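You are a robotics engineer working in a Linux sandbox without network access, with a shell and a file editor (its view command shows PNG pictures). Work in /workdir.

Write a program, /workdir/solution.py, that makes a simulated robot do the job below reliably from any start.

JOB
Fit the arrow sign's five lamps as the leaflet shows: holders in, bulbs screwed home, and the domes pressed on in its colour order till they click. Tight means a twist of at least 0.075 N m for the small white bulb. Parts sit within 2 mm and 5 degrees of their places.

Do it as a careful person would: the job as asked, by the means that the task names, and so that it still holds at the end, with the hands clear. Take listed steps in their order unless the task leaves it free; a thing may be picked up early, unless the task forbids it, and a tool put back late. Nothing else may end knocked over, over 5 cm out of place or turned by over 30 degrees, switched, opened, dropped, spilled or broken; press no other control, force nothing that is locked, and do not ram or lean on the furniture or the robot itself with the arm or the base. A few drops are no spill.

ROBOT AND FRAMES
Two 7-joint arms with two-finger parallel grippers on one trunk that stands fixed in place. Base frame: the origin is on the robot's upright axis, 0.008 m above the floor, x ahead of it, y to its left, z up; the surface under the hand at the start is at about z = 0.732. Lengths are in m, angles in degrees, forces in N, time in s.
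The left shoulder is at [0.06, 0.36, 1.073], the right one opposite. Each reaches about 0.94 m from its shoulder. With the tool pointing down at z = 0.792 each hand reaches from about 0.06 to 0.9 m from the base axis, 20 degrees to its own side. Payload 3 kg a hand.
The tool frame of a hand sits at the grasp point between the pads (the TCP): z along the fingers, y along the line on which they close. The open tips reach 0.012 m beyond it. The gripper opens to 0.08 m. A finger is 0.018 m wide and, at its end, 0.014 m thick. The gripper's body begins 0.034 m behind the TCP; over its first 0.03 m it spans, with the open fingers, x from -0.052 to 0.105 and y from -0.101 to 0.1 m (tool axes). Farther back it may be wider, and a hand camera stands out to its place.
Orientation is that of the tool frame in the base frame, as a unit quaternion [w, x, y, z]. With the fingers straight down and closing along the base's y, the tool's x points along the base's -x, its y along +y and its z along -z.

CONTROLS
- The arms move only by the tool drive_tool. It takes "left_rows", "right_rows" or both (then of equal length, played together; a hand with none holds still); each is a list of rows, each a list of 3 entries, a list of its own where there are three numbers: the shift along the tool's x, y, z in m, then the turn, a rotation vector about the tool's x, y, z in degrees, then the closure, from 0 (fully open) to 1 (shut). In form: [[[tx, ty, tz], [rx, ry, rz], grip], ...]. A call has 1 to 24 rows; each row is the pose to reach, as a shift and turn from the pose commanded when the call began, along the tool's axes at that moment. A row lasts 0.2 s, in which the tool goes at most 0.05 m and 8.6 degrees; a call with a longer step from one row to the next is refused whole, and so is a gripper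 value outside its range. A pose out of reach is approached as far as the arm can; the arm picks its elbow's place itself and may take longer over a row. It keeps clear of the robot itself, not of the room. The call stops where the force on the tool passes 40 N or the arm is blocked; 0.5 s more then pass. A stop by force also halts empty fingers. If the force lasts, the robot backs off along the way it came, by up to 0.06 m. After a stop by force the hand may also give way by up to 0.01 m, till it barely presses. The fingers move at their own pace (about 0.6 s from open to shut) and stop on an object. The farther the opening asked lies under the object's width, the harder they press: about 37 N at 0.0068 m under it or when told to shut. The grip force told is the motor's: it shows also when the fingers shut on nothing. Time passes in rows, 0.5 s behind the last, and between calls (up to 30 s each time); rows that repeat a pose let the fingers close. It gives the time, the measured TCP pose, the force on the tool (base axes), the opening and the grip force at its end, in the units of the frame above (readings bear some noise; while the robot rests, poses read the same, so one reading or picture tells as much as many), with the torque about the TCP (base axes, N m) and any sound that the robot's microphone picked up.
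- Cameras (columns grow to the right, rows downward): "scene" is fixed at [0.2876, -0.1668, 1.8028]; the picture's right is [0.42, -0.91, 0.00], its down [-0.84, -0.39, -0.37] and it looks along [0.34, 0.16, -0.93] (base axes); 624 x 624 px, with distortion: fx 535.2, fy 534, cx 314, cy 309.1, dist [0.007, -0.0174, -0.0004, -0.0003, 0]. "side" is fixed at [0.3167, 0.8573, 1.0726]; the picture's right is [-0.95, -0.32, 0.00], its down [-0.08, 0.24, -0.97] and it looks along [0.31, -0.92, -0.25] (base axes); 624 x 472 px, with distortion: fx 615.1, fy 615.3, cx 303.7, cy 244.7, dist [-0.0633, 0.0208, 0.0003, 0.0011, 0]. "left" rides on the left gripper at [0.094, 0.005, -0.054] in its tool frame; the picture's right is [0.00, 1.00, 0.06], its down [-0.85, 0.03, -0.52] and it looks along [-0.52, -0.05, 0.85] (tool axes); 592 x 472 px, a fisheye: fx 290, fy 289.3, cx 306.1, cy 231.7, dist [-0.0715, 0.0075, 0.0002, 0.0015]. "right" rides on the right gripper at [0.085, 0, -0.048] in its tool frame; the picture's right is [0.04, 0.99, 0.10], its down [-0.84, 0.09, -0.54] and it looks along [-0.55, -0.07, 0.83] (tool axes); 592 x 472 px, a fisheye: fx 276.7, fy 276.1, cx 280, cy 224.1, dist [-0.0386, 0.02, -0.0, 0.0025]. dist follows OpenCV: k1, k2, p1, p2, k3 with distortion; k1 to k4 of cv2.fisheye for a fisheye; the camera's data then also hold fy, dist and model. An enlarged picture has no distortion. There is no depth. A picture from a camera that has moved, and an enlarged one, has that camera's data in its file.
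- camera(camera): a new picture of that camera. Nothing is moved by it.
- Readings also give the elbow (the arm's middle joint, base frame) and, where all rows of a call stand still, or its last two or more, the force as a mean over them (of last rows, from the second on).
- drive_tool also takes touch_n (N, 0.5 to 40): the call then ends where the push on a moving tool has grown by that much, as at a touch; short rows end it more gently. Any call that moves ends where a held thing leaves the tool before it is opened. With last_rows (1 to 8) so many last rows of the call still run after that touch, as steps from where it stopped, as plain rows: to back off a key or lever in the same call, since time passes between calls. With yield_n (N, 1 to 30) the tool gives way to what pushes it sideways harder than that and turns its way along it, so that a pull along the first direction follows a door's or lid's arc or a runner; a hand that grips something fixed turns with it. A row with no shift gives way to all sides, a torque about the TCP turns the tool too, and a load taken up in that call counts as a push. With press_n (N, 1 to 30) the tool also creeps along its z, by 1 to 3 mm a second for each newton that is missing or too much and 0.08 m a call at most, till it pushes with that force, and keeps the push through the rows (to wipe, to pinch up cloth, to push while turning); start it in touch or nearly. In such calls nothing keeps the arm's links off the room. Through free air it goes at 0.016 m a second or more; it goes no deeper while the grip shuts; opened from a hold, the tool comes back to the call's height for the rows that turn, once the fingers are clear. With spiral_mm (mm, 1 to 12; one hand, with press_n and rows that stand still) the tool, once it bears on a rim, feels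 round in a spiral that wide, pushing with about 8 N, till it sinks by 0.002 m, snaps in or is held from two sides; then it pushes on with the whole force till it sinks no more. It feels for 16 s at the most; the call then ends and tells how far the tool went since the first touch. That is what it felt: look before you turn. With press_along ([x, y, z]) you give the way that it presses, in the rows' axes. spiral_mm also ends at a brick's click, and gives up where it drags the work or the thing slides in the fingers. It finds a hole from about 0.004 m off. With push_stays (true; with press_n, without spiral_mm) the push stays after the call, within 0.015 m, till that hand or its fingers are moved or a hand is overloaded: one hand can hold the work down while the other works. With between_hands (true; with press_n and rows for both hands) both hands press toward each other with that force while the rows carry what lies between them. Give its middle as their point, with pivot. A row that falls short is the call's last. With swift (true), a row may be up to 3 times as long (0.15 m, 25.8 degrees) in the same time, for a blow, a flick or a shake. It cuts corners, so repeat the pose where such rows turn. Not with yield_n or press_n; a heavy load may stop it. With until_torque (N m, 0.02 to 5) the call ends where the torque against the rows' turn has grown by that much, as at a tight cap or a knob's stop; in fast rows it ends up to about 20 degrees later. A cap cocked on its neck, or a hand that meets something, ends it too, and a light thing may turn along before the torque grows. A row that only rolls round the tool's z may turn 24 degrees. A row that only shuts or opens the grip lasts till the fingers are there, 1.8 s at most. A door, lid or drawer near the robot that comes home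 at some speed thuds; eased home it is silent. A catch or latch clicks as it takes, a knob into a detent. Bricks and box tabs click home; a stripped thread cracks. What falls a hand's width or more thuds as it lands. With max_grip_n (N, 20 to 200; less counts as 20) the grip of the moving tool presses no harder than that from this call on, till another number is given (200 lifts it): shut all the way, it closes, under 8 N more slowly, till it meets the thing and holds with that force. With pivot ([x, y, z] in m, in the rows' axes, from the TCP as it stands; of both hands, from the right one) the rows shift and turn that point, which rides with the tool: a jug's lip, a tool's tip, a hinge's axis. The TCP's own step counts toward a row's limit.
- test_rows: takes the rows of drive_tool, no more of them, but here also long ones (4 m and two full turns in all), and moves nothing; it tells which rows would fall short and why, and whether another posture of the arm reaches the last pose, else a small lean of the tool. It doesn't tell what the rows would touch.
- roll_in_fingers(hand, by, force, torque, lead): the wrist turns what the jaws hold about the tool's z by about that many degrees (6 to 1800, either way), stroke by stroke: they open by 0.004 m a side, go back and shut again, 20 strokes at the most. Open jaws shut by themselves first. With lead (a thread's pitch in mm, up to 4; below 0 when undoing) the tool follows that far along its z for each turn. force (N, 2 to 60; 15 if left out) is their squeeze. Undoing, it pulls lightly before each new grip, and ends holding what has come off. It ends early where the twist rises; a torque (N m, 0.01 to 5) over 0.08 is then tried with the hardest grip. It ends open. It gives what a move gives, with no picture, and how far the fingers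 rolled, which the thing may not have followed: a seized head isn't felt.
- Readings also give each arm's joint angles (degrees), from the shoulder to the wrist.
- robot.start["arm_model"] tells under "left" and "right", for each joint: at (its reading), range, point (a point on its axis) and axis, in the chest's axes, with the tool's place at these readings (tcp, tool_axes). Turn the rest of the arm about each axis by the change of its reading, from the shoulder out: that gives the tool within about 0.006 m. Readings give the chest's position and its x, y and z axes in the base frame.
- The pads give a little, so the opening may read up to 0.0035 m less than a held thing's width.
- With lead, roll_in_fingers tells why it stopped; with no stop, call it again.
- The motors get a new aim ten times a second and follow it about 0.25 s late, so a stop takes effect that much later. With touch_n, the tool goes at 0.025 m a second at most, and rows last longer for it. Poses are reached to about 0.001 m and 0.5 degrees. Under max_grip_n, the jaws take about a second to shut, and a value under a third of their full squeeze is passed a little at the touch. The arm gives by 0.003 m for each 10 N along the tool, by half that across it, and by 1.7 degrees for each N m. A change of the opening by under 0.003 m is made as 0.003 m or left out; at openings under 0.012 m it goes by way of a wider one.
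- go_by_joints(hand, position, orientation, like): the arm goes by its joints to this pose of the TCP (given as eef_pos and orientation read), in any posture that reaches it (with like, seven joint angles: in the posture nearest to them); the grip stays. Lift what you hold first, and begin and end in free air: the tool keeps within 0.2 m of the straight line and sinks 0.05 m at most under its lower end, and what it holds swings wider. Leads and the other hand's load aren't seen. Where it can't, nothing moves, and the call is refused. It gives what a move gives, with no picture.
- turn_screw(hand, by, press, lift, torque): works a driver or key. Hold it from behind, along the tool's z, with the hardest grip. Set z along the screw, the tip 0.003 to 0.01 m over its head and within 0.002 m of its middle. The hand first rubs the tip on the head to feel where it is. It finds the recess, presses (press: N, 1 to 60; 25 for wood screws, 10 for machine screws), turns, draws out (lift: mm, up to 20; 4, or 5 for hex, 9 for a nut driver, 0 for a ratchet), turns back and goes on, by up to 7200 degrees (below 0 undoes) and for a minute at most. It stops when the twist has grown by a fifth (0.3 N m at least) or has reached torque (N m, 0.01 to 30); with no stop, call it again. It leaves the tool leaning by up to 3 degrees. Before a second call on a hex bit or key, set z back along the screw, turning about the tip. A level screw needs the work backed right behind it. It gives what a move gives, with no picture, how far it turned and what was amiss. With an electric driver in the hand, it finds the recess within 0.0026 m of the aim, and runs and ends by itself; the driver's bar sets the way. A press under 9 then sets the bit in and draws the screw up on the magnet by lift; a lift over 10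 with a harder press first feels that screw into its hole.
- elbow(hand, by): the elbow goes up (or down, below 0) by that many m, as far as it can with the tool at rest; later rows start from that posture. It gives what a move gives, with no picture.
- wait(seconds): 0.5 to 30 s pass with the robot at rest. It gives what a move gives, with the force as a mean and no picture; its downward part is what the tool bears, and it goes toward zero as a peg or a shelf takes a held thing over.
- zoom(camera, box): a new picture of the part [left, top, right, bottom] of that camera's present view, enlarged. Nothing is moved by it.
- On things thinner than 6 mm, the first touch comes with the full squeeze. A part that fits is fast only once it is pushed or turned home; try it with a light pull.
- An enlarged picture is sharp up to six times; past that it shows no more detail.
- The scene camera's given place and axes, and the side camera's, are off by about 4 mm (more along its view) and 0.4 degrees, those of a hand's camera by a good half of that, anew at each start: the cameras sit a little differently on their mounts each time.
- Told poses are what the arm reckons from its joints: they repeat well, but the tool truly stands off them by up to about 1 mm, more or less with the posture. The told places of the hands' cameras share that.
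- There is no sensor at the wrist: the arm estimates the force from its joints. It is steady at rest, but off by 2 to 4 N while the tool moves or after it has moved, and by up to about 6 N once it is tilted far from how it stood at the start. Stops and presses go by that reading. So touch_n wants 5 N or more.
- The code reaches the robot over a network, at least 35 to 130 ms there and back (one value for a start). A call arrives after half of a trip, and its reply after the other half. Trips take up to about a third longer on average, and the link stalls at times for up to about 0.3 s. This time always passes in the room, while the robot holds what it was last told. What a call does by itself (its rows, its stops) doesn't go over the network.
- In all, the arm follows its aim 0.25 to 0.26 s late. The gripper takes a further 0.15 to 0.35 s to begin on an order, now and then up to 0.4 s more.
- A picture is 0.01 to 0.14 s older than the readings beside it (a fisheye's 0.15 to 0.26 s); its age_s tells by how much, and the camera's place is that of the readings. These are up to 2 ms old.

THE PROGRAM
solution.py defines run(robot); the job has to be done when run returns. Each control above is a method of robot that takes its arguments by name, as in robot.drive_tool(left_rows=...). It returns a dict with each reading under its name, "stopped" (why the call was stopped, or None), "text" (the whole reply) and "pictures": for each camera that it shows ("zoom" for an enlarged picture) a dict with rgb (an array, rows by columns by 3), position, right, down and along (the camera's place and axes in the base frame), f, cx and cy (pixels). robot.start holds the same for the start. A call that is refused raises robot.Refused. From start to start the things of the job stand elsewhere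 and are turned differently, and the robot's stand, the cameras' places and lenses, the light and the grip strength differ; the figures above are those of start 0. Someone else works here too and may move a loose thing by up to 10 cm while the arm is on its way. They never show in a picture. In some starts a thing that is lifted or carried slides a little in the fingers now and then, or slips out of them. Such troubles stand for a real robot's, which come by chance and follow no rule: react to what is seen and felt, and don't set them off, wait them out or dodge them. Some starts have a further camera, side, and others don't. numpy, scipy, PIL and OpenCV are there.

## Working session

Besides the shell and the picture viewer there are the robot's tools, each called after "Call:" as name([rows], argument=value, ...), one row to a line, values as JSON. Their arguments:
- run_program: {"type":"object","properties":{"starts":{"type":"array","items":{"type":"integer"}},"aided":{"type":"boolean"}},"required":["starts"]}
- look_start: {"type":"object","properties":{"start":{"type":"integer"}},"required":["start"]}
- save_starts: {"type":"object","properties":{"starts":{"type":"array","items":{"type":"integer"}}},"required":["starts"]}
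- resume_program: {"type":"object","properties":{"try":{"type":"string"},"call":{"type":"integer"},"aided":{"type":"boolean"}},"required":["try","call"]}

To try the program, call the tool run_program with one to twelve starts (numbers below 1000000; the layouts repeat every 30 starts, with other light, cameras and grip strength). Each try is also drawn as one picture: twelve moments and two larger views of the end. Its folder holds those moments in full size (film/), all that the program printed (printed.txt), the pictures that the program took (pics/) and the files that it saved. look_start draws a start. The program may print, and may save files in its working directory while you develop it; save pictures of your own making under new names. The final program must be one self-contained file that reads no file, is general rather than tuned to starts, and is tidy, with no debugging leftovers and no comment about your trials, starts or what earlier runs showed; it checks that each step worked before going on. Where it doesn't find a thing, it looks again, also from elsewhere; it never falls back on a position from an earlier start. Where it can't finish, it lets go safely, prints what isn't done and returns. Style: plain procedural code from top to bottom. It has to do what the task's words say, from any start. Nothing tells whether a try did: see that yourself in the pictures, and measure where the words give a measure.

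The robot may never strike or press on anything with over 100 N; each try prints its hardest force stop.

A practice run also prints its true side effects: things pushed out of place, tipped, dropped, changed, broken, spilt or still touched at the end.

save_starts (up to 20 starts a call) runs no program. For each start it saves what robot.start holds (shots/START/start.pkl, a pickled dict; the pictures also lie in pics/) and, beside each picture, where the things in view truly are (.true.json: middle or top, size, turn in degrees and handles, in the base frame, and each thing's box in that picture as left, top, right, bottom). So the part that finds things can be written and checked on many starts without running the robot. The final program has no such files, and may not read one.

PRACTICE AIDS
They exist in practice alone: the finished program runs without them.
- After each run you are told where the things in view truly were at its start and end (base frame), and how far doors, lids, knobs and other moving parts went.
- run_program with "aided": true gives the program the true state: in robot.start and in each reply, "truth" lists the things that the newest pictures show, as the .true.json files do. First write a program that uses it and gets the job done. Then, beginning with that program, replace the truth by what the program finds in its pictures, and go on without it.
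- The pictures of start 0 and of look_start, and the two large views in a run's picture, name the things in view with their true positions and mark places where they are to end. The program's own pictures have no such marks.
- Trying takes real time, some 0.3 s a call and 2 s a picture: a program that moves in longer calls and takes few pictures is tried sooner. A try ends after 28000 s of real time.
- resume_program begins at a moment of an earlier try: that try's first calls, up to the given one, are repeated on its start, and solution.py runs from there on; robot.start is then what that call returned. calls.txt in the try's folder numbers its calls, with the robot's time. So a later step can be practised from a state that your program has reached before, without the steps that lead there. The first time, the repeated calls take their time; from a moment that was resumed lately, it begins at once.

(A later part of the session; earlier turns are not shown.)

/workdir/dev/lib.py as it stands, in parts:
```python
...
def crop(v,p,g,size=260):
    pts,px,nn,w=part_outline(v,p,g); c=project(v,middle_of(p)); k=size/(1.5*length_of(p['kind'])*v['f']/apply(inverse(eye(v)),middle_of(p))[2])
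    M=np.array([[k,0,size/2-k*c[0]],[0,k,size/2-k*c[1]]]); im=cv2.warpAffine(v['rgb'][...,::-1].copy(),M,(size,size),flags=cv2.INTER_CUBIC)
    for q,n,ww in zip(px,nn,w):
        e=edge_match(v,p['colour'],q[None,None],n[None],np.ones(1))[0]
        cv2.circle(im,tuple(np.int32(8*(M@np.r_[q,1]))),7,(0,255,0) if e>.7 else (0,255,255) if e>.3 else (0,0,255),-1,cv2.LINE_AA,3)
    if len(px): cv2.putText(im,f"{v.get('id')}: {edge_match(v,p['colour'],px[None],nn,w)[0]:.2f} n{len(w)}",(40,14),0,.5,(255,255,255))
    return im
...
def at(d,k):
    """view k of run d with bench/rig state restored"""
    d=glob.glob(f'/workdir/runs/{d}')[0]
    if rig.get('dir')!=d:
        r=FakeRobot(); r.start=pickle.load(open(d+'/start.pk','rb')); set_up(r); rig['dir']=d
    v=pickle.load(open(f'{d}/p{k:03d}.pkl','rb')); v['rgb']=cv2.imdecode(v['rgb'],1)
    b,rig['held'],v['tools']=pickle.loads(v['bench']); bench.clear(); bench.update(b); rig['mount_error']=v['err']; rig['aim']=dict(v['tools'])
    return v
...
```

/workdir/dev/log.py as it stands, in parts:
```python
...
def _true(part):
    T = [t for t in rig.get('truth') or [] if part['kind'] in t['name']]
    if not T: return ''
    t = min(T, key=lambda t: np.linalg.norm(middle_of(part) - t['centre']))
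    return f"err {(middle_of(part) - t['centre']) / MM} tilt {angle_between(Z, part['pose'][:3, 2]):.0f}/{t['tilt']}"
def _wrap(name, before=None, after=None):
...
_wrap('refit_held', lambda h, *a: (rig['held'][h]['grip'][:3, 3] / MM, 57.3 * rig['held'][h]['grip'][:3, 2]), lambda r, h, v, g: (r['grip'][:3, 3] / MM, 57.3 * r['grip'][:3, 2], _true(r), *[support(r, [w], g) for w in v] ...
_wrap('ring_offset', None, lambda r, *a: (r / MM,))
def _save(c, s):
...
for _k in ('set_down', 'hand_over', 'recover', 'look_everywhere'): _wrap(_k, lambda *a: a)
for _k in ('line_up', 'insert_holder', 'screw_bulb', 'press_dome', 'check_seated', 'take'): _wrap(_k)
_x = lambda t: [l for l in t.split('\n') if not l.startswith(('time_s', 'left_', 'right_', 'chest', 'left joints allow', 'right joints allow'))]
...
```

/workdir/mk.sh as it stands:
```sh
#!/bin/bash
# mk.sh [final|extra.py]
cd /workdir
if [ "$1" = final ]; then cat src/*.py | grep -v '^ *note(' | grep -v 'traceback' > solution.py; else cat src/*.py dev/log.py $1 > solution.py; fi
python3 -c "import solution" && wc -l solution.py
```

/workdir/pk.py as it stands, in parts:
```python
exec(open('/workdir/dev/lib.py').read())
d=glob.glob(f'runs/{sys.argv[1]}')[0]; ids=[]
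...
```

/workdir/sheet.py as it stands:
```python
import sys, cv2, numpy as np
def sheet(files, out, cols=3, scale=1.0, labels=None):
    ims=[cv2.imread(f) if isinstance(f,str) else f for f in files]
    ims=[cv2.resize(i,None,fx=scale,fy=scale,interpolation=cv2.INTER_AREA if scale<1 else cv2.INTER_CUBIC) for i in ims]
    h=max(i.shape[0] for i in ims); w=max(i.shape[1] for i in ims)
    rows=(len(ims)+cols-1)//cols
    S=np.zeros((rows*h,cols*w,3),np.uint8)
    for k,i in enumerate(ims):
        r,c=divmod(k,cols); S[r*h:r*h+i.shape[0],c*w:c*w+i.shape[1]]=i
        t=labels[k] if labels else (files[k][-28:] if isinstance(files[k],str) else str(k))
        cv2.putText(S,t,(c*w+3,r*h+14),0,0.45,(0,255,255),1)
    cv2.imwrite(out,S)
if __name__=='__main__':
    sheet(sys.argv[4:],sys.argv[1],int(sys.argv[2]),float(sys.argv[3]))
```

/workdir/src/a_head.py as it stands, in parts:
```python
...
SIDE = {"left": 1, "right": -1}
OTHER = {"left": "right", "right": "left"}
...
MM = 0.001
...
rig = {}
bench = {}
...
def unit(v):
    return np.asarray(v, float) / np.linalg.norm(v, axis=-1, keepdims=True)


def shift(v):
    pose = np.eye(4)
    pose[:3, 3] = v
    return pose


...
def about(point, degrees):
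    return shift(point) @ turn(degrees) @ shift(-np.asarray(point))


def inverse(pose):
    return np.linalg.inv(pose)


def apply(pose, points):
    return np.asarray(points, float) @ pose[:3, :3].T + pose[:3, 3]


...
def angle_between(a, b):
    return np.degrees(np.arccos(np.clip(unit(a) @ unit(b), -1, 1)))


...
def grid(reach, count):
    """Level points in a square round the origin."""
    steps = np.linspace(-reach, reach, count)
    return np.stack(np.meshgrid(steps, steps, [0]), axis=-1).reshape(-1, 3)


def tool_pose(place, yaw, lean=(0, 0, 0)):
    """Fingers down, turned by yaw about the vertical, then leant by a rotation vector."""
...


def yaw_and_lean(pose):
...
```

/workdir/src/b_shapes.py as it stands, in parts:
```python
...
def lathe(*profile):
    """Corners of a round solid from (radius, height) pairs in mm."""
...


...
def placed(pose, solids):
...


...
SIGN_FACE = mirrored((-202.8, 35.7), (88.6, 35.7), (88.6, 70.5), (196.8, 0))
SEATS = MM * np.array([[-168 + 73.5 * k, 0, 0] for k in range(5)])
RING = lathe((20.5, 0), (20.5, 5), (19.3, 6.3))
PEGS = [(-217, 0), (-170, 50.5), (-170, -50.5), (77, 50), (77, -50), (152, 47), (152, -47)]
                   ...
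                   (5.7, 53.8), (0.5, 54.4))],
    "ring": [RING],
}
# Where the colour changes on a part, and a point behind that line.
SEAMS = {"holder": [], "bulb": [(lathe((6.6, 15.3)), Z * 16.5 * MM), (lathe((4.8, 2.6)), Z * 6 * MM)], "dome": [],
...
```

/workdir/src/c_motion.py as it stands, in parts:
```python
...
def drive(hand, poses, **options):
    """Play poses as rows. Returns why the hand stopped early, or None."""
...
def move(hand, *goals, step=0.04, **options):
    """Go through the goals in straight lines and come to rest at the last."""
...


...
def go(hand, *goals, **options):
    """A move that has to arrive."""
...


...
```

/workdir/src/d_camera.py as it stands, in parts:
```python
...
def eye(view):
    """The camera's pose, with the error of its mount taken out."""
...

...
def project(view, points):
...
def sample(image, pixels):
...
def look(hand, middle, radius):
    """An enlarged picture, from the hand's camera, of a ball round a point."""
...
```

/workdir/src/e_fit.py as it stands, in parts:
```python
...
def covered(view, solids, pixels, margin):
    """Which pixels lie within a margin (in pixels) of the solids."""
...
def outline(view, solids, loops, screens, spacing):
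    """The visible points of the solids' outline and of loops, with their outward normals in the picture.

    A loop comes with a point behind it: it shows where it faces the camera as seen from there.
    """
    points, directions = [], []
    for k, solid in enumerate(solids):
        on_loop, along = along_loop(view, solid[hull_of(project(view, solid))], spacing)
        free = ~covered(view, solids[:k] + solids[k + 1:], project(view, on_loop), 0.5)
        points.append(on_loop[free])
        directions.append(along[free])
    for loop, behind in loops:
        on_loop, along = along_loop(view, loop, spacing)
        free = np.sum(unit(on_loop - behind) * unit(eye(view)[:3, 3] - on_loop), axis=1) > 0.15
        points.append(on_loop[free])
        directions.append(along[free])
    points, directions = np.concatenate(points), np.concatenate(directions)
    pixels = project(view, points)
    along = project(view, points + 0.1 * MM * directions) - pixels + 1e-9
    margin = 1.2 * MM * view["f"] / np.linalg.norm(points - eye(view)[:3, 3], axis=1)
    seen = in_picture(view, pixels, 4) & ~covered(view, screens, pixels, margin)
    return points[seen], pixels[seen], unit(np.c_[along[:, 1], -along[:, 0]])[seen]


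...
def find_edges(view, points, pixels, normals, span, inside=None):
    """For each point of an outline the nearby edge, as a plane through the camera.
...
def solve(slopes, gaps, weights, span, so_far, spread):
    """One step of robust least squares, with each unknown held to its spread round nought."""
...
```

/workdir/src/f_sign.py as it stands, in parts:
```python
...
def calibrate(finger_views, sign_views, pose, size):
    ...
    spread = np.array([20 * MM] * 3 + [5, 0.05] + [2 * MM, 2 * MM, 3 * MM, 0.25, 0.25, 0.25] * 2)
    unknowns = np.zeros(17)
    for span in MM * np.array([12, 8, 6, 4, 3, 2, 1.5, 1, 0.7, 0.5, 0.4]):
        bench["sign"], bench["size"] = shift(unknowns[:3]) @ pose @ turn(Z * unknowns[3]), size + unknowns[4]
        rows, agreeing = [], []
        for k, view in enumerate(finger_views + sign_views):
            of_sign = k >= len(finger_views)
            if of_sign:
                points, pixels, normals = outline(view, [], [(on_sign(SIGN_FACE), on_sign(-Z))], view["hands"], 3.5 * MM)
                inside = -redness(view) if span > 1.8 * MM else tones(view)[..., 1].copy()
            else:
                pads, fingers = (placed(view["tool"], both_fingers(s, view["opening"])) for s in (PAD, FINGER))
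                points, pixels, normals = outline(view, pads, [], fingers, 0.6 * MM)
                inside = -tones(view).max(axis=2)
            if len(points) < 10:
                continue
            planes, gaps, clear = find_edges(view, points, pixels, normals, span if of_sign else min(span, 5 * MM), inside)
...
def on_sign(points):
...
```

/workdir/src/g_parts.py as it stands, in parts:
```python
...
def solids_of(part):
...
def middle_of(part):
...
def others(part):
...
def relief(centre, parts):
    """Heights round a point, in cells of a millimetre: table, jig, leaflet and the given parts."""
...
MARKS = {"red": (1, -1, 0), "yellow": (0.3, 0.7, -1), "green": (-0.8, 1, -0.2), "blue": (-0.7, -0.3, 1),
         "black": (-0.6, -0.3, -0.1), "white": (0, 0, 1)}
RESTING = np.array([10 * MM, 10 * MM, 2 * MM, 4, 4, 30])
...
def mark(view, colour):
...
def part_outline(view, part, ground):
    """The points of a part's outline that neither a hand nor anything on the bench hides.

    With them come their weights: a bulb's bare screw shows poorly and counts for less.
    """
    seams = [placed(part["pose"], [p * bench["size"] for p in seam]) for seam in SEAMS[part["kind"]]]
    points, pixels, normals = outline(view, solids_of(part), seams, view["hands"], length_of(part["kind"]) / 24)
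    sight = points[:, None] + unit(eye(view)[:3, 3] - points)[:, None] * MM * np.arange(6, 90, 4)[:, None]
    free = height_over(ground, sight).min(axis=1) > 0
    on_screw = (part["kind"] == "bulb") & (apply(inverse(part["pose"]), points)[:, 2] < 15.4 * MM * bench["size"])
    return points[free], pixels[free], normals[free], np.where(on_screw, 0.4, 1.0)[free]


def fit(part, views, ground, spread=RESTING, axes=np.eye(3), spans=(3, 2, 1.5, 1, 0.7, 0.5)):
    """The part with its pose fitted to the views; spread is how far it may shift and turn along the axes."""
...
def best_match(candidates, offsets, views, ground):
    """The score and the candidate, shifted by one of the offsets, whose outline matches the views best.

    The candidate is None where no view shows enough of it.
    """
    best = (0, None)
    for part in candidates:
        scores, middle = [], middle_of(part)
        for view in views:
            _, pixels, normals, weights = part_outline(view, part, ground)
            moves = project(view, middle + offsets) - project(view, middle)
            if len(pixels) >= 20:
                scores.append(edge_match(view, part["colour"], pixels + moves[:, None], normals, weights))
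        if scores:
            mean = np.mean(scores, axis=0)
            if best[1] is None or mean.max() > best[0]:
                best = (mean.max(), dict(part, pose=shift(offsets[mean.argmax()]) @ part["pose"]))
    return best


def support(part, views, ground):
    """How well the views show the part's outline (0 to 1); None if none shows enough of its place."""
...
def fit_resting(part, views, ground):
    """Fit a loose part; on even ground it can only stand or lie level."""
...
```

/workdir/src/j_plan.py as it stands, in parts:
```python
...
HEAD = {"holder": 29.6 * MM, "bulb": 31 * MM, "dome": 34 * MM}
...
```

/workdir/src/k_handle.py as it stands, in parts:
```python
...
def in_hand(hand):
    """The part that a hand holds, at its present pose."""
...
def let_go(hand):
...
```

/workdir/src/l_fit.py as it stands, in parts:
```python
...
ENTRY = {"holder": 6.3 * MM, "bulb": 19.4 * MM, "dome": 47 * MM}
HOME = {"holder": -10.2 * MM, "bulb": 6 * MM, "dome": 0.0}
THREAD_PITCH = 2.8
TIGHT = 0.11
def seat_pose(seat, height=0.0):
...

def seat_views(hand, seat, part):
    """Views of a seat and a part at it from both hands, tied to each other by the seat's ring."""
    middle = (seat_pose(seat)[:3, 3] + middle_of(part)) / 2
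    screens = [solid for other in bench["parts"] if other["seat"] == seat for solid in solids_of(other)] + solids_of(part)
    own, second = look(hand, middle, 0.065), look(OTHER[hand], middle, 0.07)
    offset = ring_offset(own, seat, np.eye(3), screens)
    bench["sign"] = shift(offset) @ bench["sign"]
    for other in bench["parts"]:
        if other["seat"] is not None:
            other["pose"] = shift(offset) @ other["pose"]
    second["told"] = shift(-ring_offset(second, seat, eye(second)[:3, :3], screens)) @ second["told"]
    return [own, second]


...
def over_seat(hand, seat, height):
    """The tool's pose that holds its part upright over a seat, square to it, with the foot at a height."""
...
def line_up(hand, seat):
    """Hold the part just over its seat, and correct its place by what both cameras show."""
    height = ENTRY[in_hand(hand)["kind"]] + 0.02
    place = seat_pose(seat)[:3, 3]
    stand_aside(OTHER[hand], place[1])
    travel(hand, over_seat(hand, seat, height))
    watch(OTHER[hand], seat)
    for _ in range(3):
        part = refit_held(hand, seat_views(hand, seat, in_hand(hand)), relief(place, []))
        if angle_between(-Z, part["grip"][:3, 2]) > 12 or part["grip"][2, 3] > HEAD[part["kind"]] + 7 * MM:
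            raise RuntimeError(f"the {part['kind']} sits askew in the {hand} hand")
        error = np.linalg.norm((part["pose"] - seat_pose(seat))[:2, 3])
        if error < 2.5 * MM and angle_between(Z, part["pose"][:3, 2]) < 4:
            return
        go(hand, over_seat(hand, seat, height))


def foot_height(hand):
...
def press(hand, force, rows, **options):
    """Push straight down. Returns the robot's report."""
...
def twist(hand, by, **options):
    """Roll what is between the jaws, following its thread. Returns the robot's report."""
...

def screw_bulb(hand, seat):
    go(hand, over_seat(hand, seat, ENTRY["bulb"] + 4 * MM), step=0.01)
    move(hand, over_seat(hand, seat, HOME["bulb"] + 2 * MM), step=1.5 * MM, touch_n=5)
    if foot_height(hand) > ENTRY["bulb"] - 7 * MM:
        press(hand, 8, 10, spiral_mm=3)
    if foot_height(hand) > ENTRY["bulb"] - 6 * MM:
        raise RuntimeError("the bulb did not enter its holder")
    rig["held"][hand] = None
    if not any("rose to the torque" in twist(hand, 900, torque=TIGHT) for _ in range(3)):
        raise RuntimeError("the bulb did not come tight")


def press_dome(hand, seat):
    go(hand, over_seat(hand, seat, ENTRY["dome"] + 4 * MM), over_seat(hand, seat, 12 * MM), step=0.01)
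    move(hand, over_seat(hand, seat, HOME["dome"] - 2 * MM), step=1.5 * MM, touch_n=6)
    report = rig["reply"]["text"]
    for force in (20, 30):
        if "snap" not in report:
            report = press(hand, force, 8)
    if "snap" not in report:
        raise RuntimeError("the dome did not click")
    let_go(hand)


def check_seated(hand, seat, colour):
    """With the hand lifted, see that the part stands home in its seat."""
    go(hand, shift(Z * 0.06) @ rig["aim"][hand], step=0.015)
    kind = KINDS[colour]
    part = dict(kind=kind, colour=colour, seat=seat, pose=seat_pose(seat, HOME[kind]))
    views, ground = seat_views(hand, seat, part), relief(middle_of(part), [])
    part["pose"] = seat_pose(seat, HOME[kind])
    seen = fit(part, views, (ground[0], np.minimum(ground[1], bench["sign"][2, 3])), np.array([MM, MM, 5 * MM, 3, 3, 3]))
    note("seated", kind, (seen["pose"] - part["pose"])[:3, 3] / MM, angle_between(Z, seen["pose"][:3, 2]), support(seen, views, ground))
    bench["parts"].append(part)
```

View /workdir/tmp/b.png

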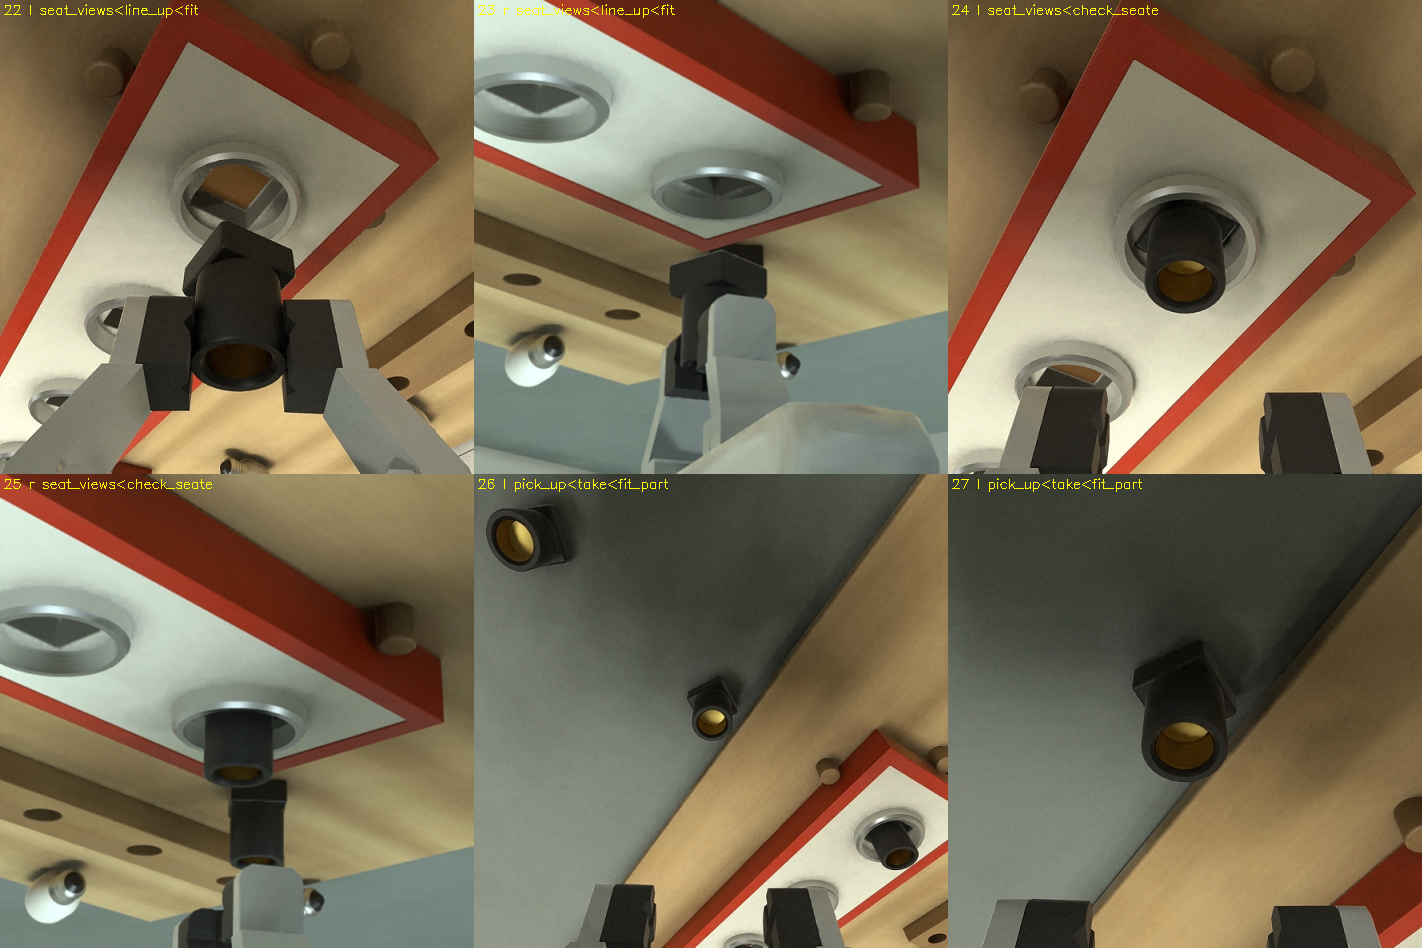

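View /workdir/tmp/a.png

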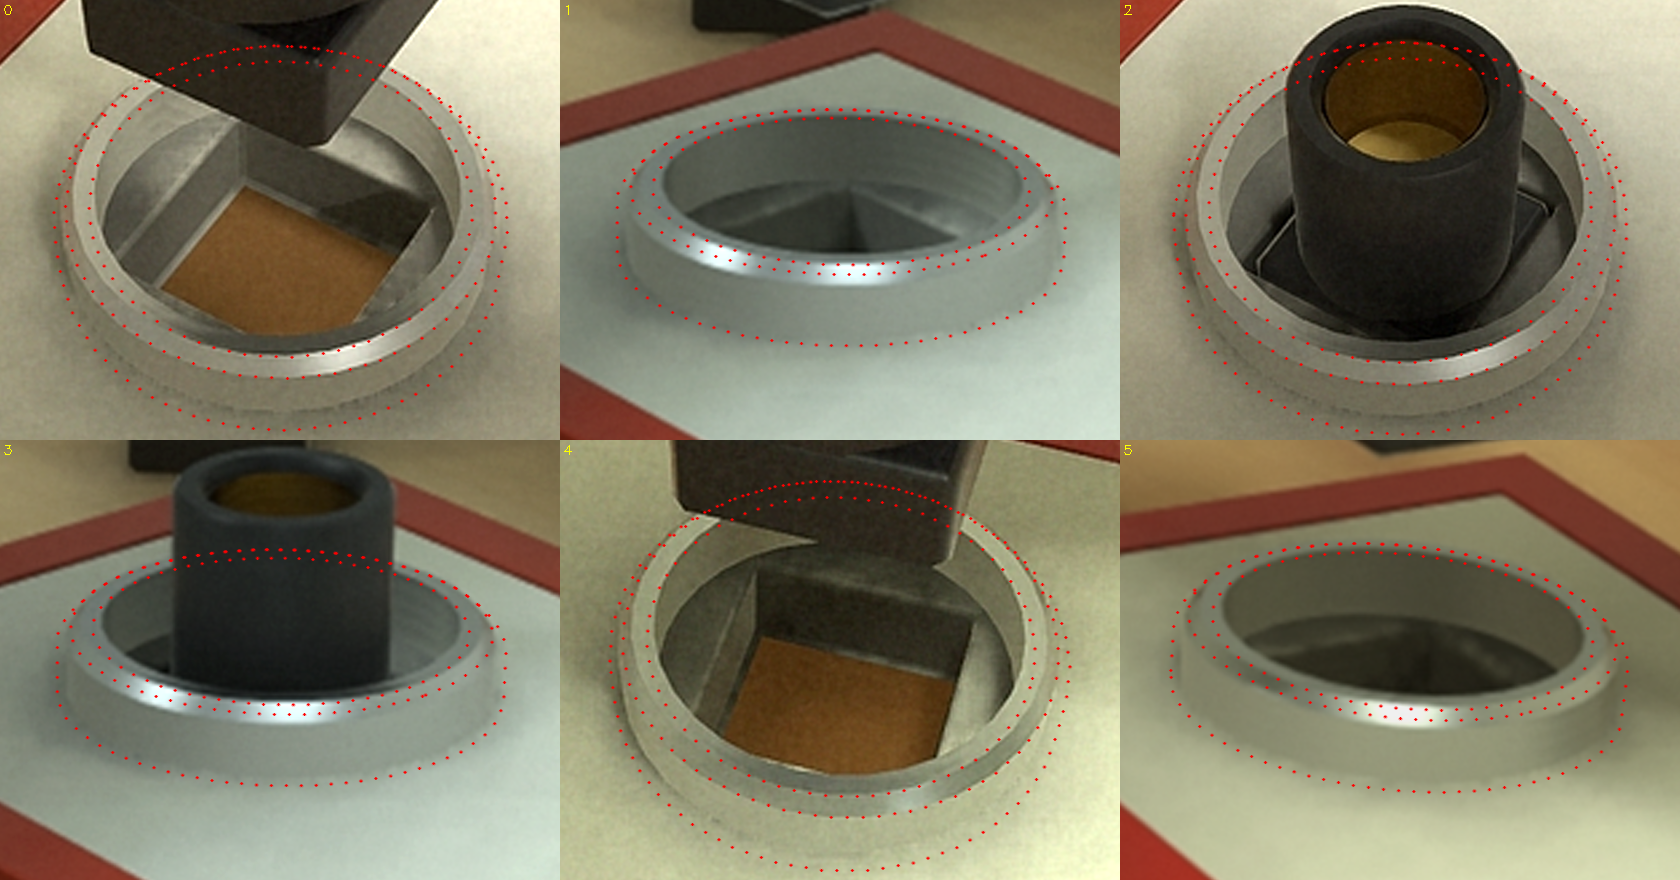

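```bash
cd /workdir && cat > tmp/y.py <<'E'
exec(open('dev/lib.py').read())
ims=[]
V=[at('011_start19',k) for k in (26,27)]
p=min(bench['parts'],key=lambda p:np.linalg.norm(middle_of(p)-[.458,.223,.754]))
g=relief(middle_of(p),others(p))
f=fit_resting(p,V,g)
for v in V:
    print(support(f,[v],g)); im=crop(v,f,g,700); ims.append(im)
    s=v['black','slope']; 
    sl=np.dstack([cv2.Sobel(mark(v,'black'), cv2.CV_32F, *order, scale=-1 / 8) for order in ((1, 0), (0, 1))]); print('noise',np.sqrt(np.median((sl**2).sum(2))))
    pts,px,nn,w=part_outline(v,f,g); print(1000*np.sum(sample(sl,px[None])[0]*nn,1))
sheet(ims,'tmp/a.png',2,1)
E
python3 tmp/y.py
```

```text
0.6446298446596019
noise 0.005754219
[ 97.96  44.76  45.15  93.57  85.39  77.53  59.91  45.95 102.66 196.45 169.76 173.45 171.63 157.82 132.95 132.   138.11 126.1  117.58 134.45 121.46 121.53 108.03  96.25  92.29  85.5   87.    77.57
  38.56  -1.87 -23.72 -49.96 -34.13 -49.22 -44.88 -45.21 -28.85 -38.48 -35.4  -41.01 -41.57 -56.94  -5.51  83.26 163.65 121.81  30.76  53.95  36.07  13.88   9.33  34.88  45.11  83.14  83.63  91.37
 100.57 132.38 151.74 150.39 143.26 149.19 151.98 165.69 140.92 164.35 166.34 158.55 178.96 164.19 181.51 197.86 202.36 205.02 220.45  61.14]
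0.5425013246314835
noise 0.0057749497
[ -3.31 -17.1  -36.16  99.58  36.05  16.99  24.61   9.15 144.42 203.61 204.32 215.46 153.99  85.76  51.75  41.45  42.64  35.8   40.75  43.12  39.61  38.59  40.91  36.95  25.69  40.44  19.94  33.99
  10.26   4.2   -2.66  -9.49  -2.15  -4.98 -25.93 -30.89  -5.34 -18.22 -38.77 -40.57 -30.01 -43.2  -42.19  19.74  14.55  84.85  56.43  58.09  56.54  68.99  33.3   14.7   15.59   3.42   1.63  -1.1
  -5.24  -6.36  -6.2    4.4  -18.36  -1.29  -5.14   9.53   8.56  28.95  63.29 106.58  84.38  92.31 139.92 151.07 127.35 134.71 116.84 127.2  123.79 108.29  81.03  56.36  70.85]
```

View /workdir/tmp/a.png

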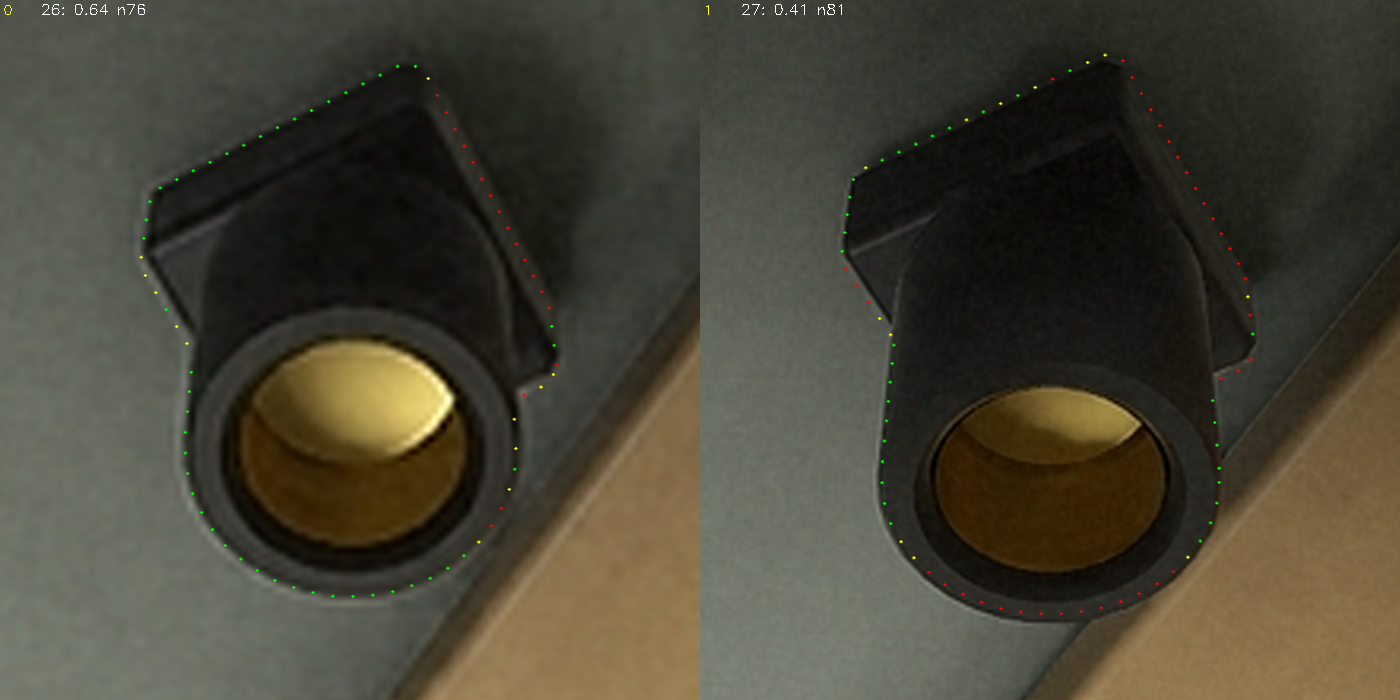

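```bash
cd /workdir && python3 - <<'E'
import re
def sub(f,a,b,n=1):
    s=open(f).read(); assert s.count(a)>=1,(f,a); open(f,'w').write(s.replace(a,b) if n==0 else s.replace(a,b,n))
open('dev/ed.py','w').write('''def sub(f,a,b):
    f='/workdir/src/'+f+'.py' if '/' not in f else f
    s=open(f).read(); assert s.count(a)==1,(f,s.count(a),a); open(f,'w').write(s.replace(a,b))
def fn(f,name,text):
    """replace a top-level function"""
    import re
    f='/workdir/src/'+f+'.py'; s=open(f).read()
    m=re.search(r'^def '+name+r'\\(.*?(?=^\\S|\\Z)',s[:],re.S|re.M)
    i=s.index('def '+name+'('); m=re.search(r'\\n\\n\\n|\\Z',s[i:]); j=i+m.end()
    open(f,'w').write(s[:i]+(text.strip('\\n')+('\\n\\n\\n' if m.group() else '\\n') if text.strip() else '')+s[j:])
''')
exec(open('dev/ed.py').read())
sub('b_shapes','RING = lathe((20.5, 0), (20.5, 5), (19.3, 6.3))','RING, RING_MOUTH, RING_FLOOR = lathe((20, 0), (20, 6.3)), lathe((16.5, 6.3)), lathe((16.5, 0))')
sub('b_shapes','    "ring": [RING],\n','')
s=open('src/b_shapes.py').read(); i=s.index('# Where the colour changes')
open('src/b_shapes.py','w').write(s[:i]+'''# Where the colour changes on a part. The surface there faces away from (1) or toward (-1) the given point.
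SEAMS = {"holder": [(lathe((6.8, 27.8)), Z * 34 * MM, -1)],
         "bulb": [(lathe((6.6, 15.3)), Z * 16.5 * MM, 1), (lathe((4.8, 2.6)), Z * 6 * MM, 1)], "dome": []}


''')
sub('e_fit','''    A loop comes with a point behind it: it shows where it faces the camera as seen from there.
''','''    Loops are given as in SEAMS, and show where they face the camera.
''')
sub('e_fit','for loop, behind in loops:','for loop, focus, sense in loops:')
sub('e_fit','free = np.sum(unit(on_loop - behind) *','free = sense * np.sum(unit(on_loop - focus) *')
sub('f_sign','[(on_sign(SIGN_FACE), on_sign(-Z))]','[(on_sign(SIGN_FACE), on_sign(-Z), 1)]')
sub('g_parts','''seams = [placed(part["pose"], [p * bench["size"] for p in seam]) for seam in SEAMS[part["kind"]]]''',
'''seams = [(*placed(part["pose"], [loop * bench["size"], focus * bench["size"]]), sense)
             for loop, focus, sense in SEAMS[part["kind"]]]''')
sub('g_parts','''"black": (-0.6, -0.3, -0.1), "white": (0, 0, 1)}''','''"black": (-0.6, -0.3, -0.1), "white": (0, 0, 1), "face": (0, 1, 0)}''')
fn('g_parts','edge_match','''
def edge_match(view, colour, place, pixels, normals, weights):
    """For each set of pixels, how well the view has edges there that lie across the normals."""
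    blur = round(0.7 * MM * view["f"] / np.linalg.norm(place - eye(view)[:3, 3]) - 0.9) / 2
    if (colour, blur) not in view:
        image = cv2.GaussianBlur(mark(view, colour), (0, 0), blur) if blur > 0 else mark(view, colour)
        slope = np.dstack([cv2.Sobel(image, cv2.CV_32F, *order, scale=-1 / 8) for order in ((1, 0), (0, 1))])
        energy = np.sum(slope ** 2, axis=2, keepdims=True)
        faint = (0.005 if colour == "white" else 0.015) / (1 + max(blur, 0))
        view[colour, blur] = slope / np.sqrt(energy + 6 * np.median(energy) + faint ** 2)
    slope = sample(view[colour, blur], pixels)
    falling, skew = np.sum(slope * normals, axis=2), np.sum(slope * normals[:, ::-1] * [1, -1], axis=2)
    falling = falling if colour == "white" else np.maximum(falling, 0)
    return np.maximum(falling ** 2 - skew ** 2, -0.3) @ weights / weights.sum()
''')
sub('g_parts','edge_match(view, part["colour"], pixels + moves','edge_match(view, part["colour"], middle, pixels + moves')
fn('l_fit','ring_offset','''
def seat_outline(view, seat, screens):
    """Points round a seat where light gives way to dark: at the face's edge and into the rings."""
    below = on_sign(-Z)
    lines = [outline(view, [], [(on_sign(SIGN_FACE), below, 1)], screens, 2 * MM)]
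    for centre in SEATS[max(seat - 1, 0):seat + 2]:
        mouth, floor = on_sign(RING_MOUTH + centre), on_sign(RING_FLOOR + centre)
        lines.append(outline(view, [], [(mouth, below, 1)], screens, MM))
        on_floor = outline(view, [], [(floor, below, 1)], screens, MM)
        lines.append([values[covered(view, [mouth], on_floor[1], -2)] for values in on_floor])
    points, pixels, normals = (np.concatenate(values) for values in zip(*lines))
    near = np.linalg.norm(points - seat_pose(seat)[:3, 3], axis=1) < 0.085
    return points[near], pixels[near], normals[near]


def seat_offset(view, seat, axes, screens):
    """How far a view shows a seat from where it is thought to be, along the first two axes."""
    place = seat_pose(seat)[:3, 3]
    points, _, normals = seat_outline(view, seat, view["hands"] + screens)
    weights = 1 / (1 + np.sum((points - place) ** 2, axis=1) / 0.04 ** 2)
    offsets = grid(7 * MM, 41) @ axes.T
    scores = edge_match(view, "face", place, project(view, points + offsets[:, None]), normals, weights)
    if scores.max() < 0.45:
        raise RuntimeError(f"seat {seat + 1} is not seen")
    moved = offsets[np.argmax(scores - 0.004 * np.linalg.norm(offsets, axis=1) / MM)] @ axes[:, :2]
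    for span in (0.7 * MM, 0.5 * MM):
        there = points + axes[:, :2] @ moved
        planes, gaps, clear = find_edges(view, there, project(view, there), normals, span, mark(view, "face"))
        moved += solve(planes @ axes[:, :2], gaps, weights * clear / MM ** 2, span, moved, np.full(2, 3 * MM))
    note("seat score", scores.max(), len(points))
    return axes[:, :2] @ moved
''')
sub('/workdir/dev/lib.py',"edge_match(v,p['colour'],q[None,None]","edge_match(v,p['colour'],middle_of(p),q[None,None]")
sub('/workdir/dev/lib.py',"edge_match(v,p['colour'],px[None]","edge_match(v,p['colour'],middle_of(p),px[None]")
E
cat > tmp/x.py <<'E'
exec(open('dev/lib.py').read())
note=print
ims=[]
for d,k in (('011_start19',22),('011_start19',23),('011_start19',24),('011_start19',25),('011_start0',22),('011_start0',23)):
    v=at(d,k)
    held=[p for p in rig['held'].values() if p]
    part=held[0] if held else dict(kind='holder',pose=seat_pose(0,HOME['holder']))
    scr=solids_of(part)
    o=seat_offset(v,0,np.eye(3) if k%2==0 else eye(v)[:3,:3],scr); print(o/MM)
    bench['sign']=shift(o)@bench['sign']
    pts,px,nn=seat_outline(v,0,v['hands']+scr); m=seat_pose(0)[:3,3]; c=project(v,m); K=560/(.06*v['f']/apply(inverse(eye(v)),m)[2])
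    M=np.array([[-K,0,280+K*c[0]],[0,-K,220+K*c[1]]]); im=cv2.warpAffine(v['rgb'][...,::-1].copy(),M,(560,440),flags=cv2.INTER_CUBIC); im=cv2.convertScaleAbs(im,alpha=190/np.percentile(im,90))
    for q,n in zip(px,nn):
        e=edge_match(v,'face',m,q[None,None],n[None],np.ones(1))[0]
        cv2.circle(im,tuple(np.int32(8*(M@np.r_[q,1]))),7,(0,255,0) if e>.7 else (0,255,255) if e>.3 else (0,0,255),-1,cv2.LINE_AA,3)
    ims.append(im)
sheet(ims,'tmp/b.png',3,1)
E
python3 tmp/x.py; sed -i '/s=v\[/d;/sl=np/d;/print(1000/d' tmp/y.py; sed -i 's/g,700/g,500/' tmp/y.py; python3 tmp/y.py
```

```text
seat score 0.7090452316279479 193
[ 0.06 -1.25  0.  ]
seat score 0.764883841539943 312
[0.12 0.32 0.64]
seat score 0.879481395341547 216
[ 0.54 -0.08  0.  ]
seat score 0.755789814645855 223
[ 1.09 -0.14  0.96]
seat score 0.8019284234899289 239
[ 1.13 -0.67  0.  ]
seat score 0.8240975896864011 321
[-0.16  0.13 -0.02]
0.7393799363274814
0.7160542262993879
```

View /workdir/tmp/a.png

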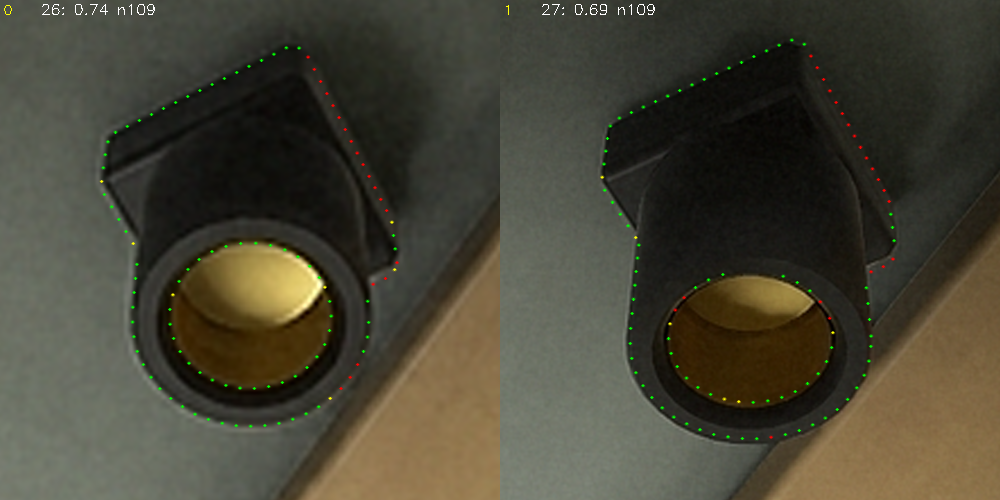

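View /workdir/tmp/b.png

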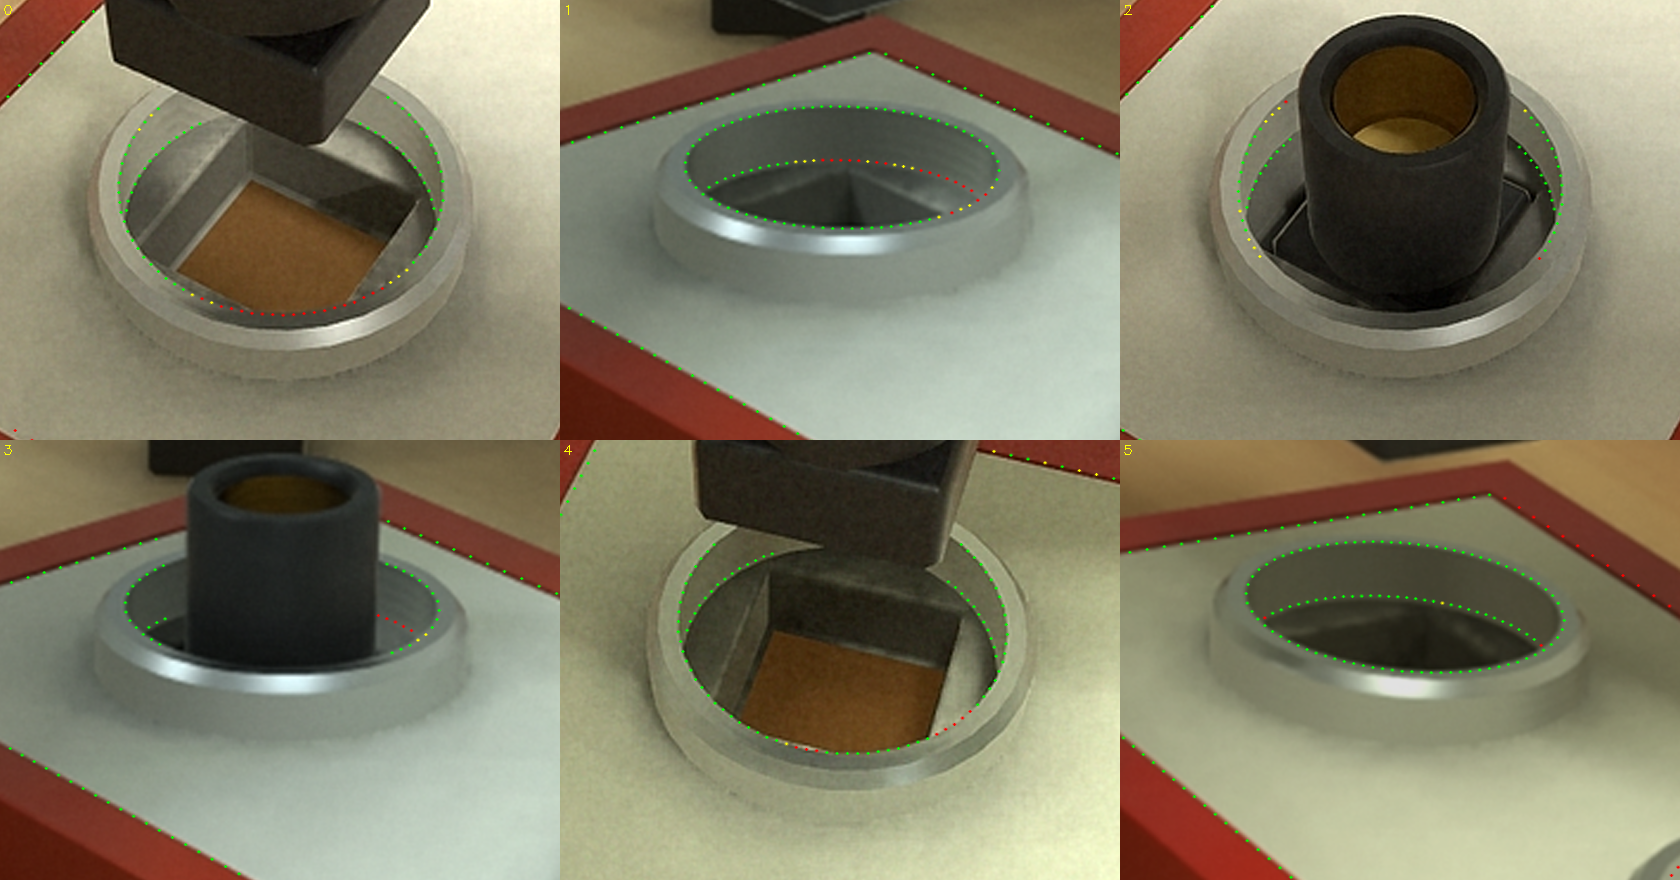

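```bash
cd /workdir && python3 - <<'E'
exec(open('dev/ed.py').read())
sub('l_fit','''HOME = {"holder": -10.2 * MM, "bulb": 6 * MM, "dome": 0.0}
''','''HOME = {"holder": -10.2 * MM, "bulb": 6 * MM, "dome": 0.0}
''')
fn('l_fit','seat_views','''
def seated_parts():
    """The parts that are in their seats, posed as the sign now stands."""
    seated = [part for part in bench["parts"] if part["seat"] is not None]
    for part in seated:
        part["pose"] = seat_pose(part["seat"], HOME[part["kind"]])
    return seated


def seat_views(hand, seat, part):
    """Views of a part at a seat from both hands, tied to each other by what they show of the sign."""
    middle = (seat_pose(seat)[:3, 3] + middle_of(part)) / 2
    screens = [solid for thing in seated_parts() + [part] for solid in solids_of(thing)]
    own, second = look(hand, middle, 0.07), look(OTHER[hand], middle, 0.07)
    bench["sign"] = shift(seat_offset(own, seat, np.eye(3), screens)) @ bench["sign"]
    second["told"] = shift(-seat_offset(second, seat, eye(second)[:3, :3], screens)) @ second["told"]
    return [own, second]
''')
sub('l_fit','''relief(place, []))
        if angle_between(-Z''','''relief(place, seated_parts()))
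        if angle_between(-Z''')
fn('l_fit','insert_holder','''
def leave_in_seat(hand, seat):
    bench["parts"].append(dict(in_hand(hand), seat=seat))
    let_go(hand)


def insert_holder(hand, seat):
    go(hand, over_seat(hand, seat, ENTRY["holder"] + 3 * MM), step=0.01)
    move(hand, over_seat(hand, seat, HOME["holder"] - 2 * MM), step=1.5 * MM, touch_n=6)
    if foot_height(hand) > HOME["holder"] + 5 * MM:
        press(hand, 20, 10, spiral_mm=3)
    press(hand, 25, 6)
    if foot_height(hand) > HOME["holder"] + 3 * MM:
        raise RuntimeError("the holder did not go into its pocket")
    leave_in_seat(hand, seat)
''')
fn('l_fit','screw_bulb','''
def screw_bulb(hand, seat):
    """Start the thread with a turn about the seat's axis, then centre the hand and roll the bulb tight."""
    go(hand, over_seat(hand, seat, ENTRY["bulb"] + 4 * MM), step=0.01)
    move(hand, over_seat(hand, seat, HOME["bulb"] + 2 * MM), step=1.5 * MM, touch_n=5)
    if foot_height(hand) > ENTRY["bulb"] - 6 * MM:
        press(hand, 8, 10, spiral_mm=3)
    if foot_height(hand) > ENTRY["bulb"] - 6 * MM:
        raise RuntimeError("the bulb did not enter its holder")
    note("entered", foot_height(hand) / MM)
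    start = [about(seat_pose(seat)[:3, 3], -Z * angle) @ rig["aim"][hand] for angle in range(0, 71, 7)]
    drive(hand, start, press_n=5, until_torque=TIGHT)
    note("started", foot_height(hand) / MM)
    leave_in_seat(hand, seat)
    go(hand, tool_pose(seat_pose(seat, HOME["bulb"] + HEAD["bulb"] + 4 * MM)[:3, 3], yaw_and_lean(rig["aim"][hand])[0]))
    if not any("rose to the torque" in twist(hand, 900, torque=TIGHT) for _ in range(3)):
        raise RuntimeError("the bulb did not come tight")
''')
sub('l_fit','''        raise RuntimeError("the dome did not click")
    let_go(hand)''','''        raise RuntimeError("the dome did not click")
    leave_in_seat(hand, seat)''')
fn('l_fit','check_seated','''
def check_seated(hand, part):
    """With the hand lifted, see that the part stands home in its seat."""
    seat, lifted = part["seat"], shift(Z * 0.06) @ rig["aim"][hand]
    go(hand, lifted, tool_pose(lifted[:3, 3], -12 * SIDE[hand]), step=0.015)
    views = seat_views(hand, seat, part)
    ground = relief(middle_of(part), [other for other in seated_parts() if other is not part])
    seen = best_match([part], np.outer(np.arange(-2, 12, 0.3), Z * MM), views, ground)[1] or part
    seen = fit(seen, views, ground, np.array([MM, MM, 2 * MM, 3, 3, 3]), spans=(2, 1.5, 1, 0.7, 0.5))
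    note("seated", part["kind"], (middle_of(seen) - middle_of(part)) / MM, angle_between(Z, seen["pose"][:3, 2]), support(seen, views, ground), _true(part), seat_pose(seat)[:3, 3] / MM)
''')
sub('z_run','check_seated(hand, seat, colour)','check_seated(hand, seated_parts()[-1])')
sub('/workdir/dev/log.py',"_wrap('ring_offset'","_wrap('seat_offset'")
E
./mk.sh
```

```text
1510 solution.py
```

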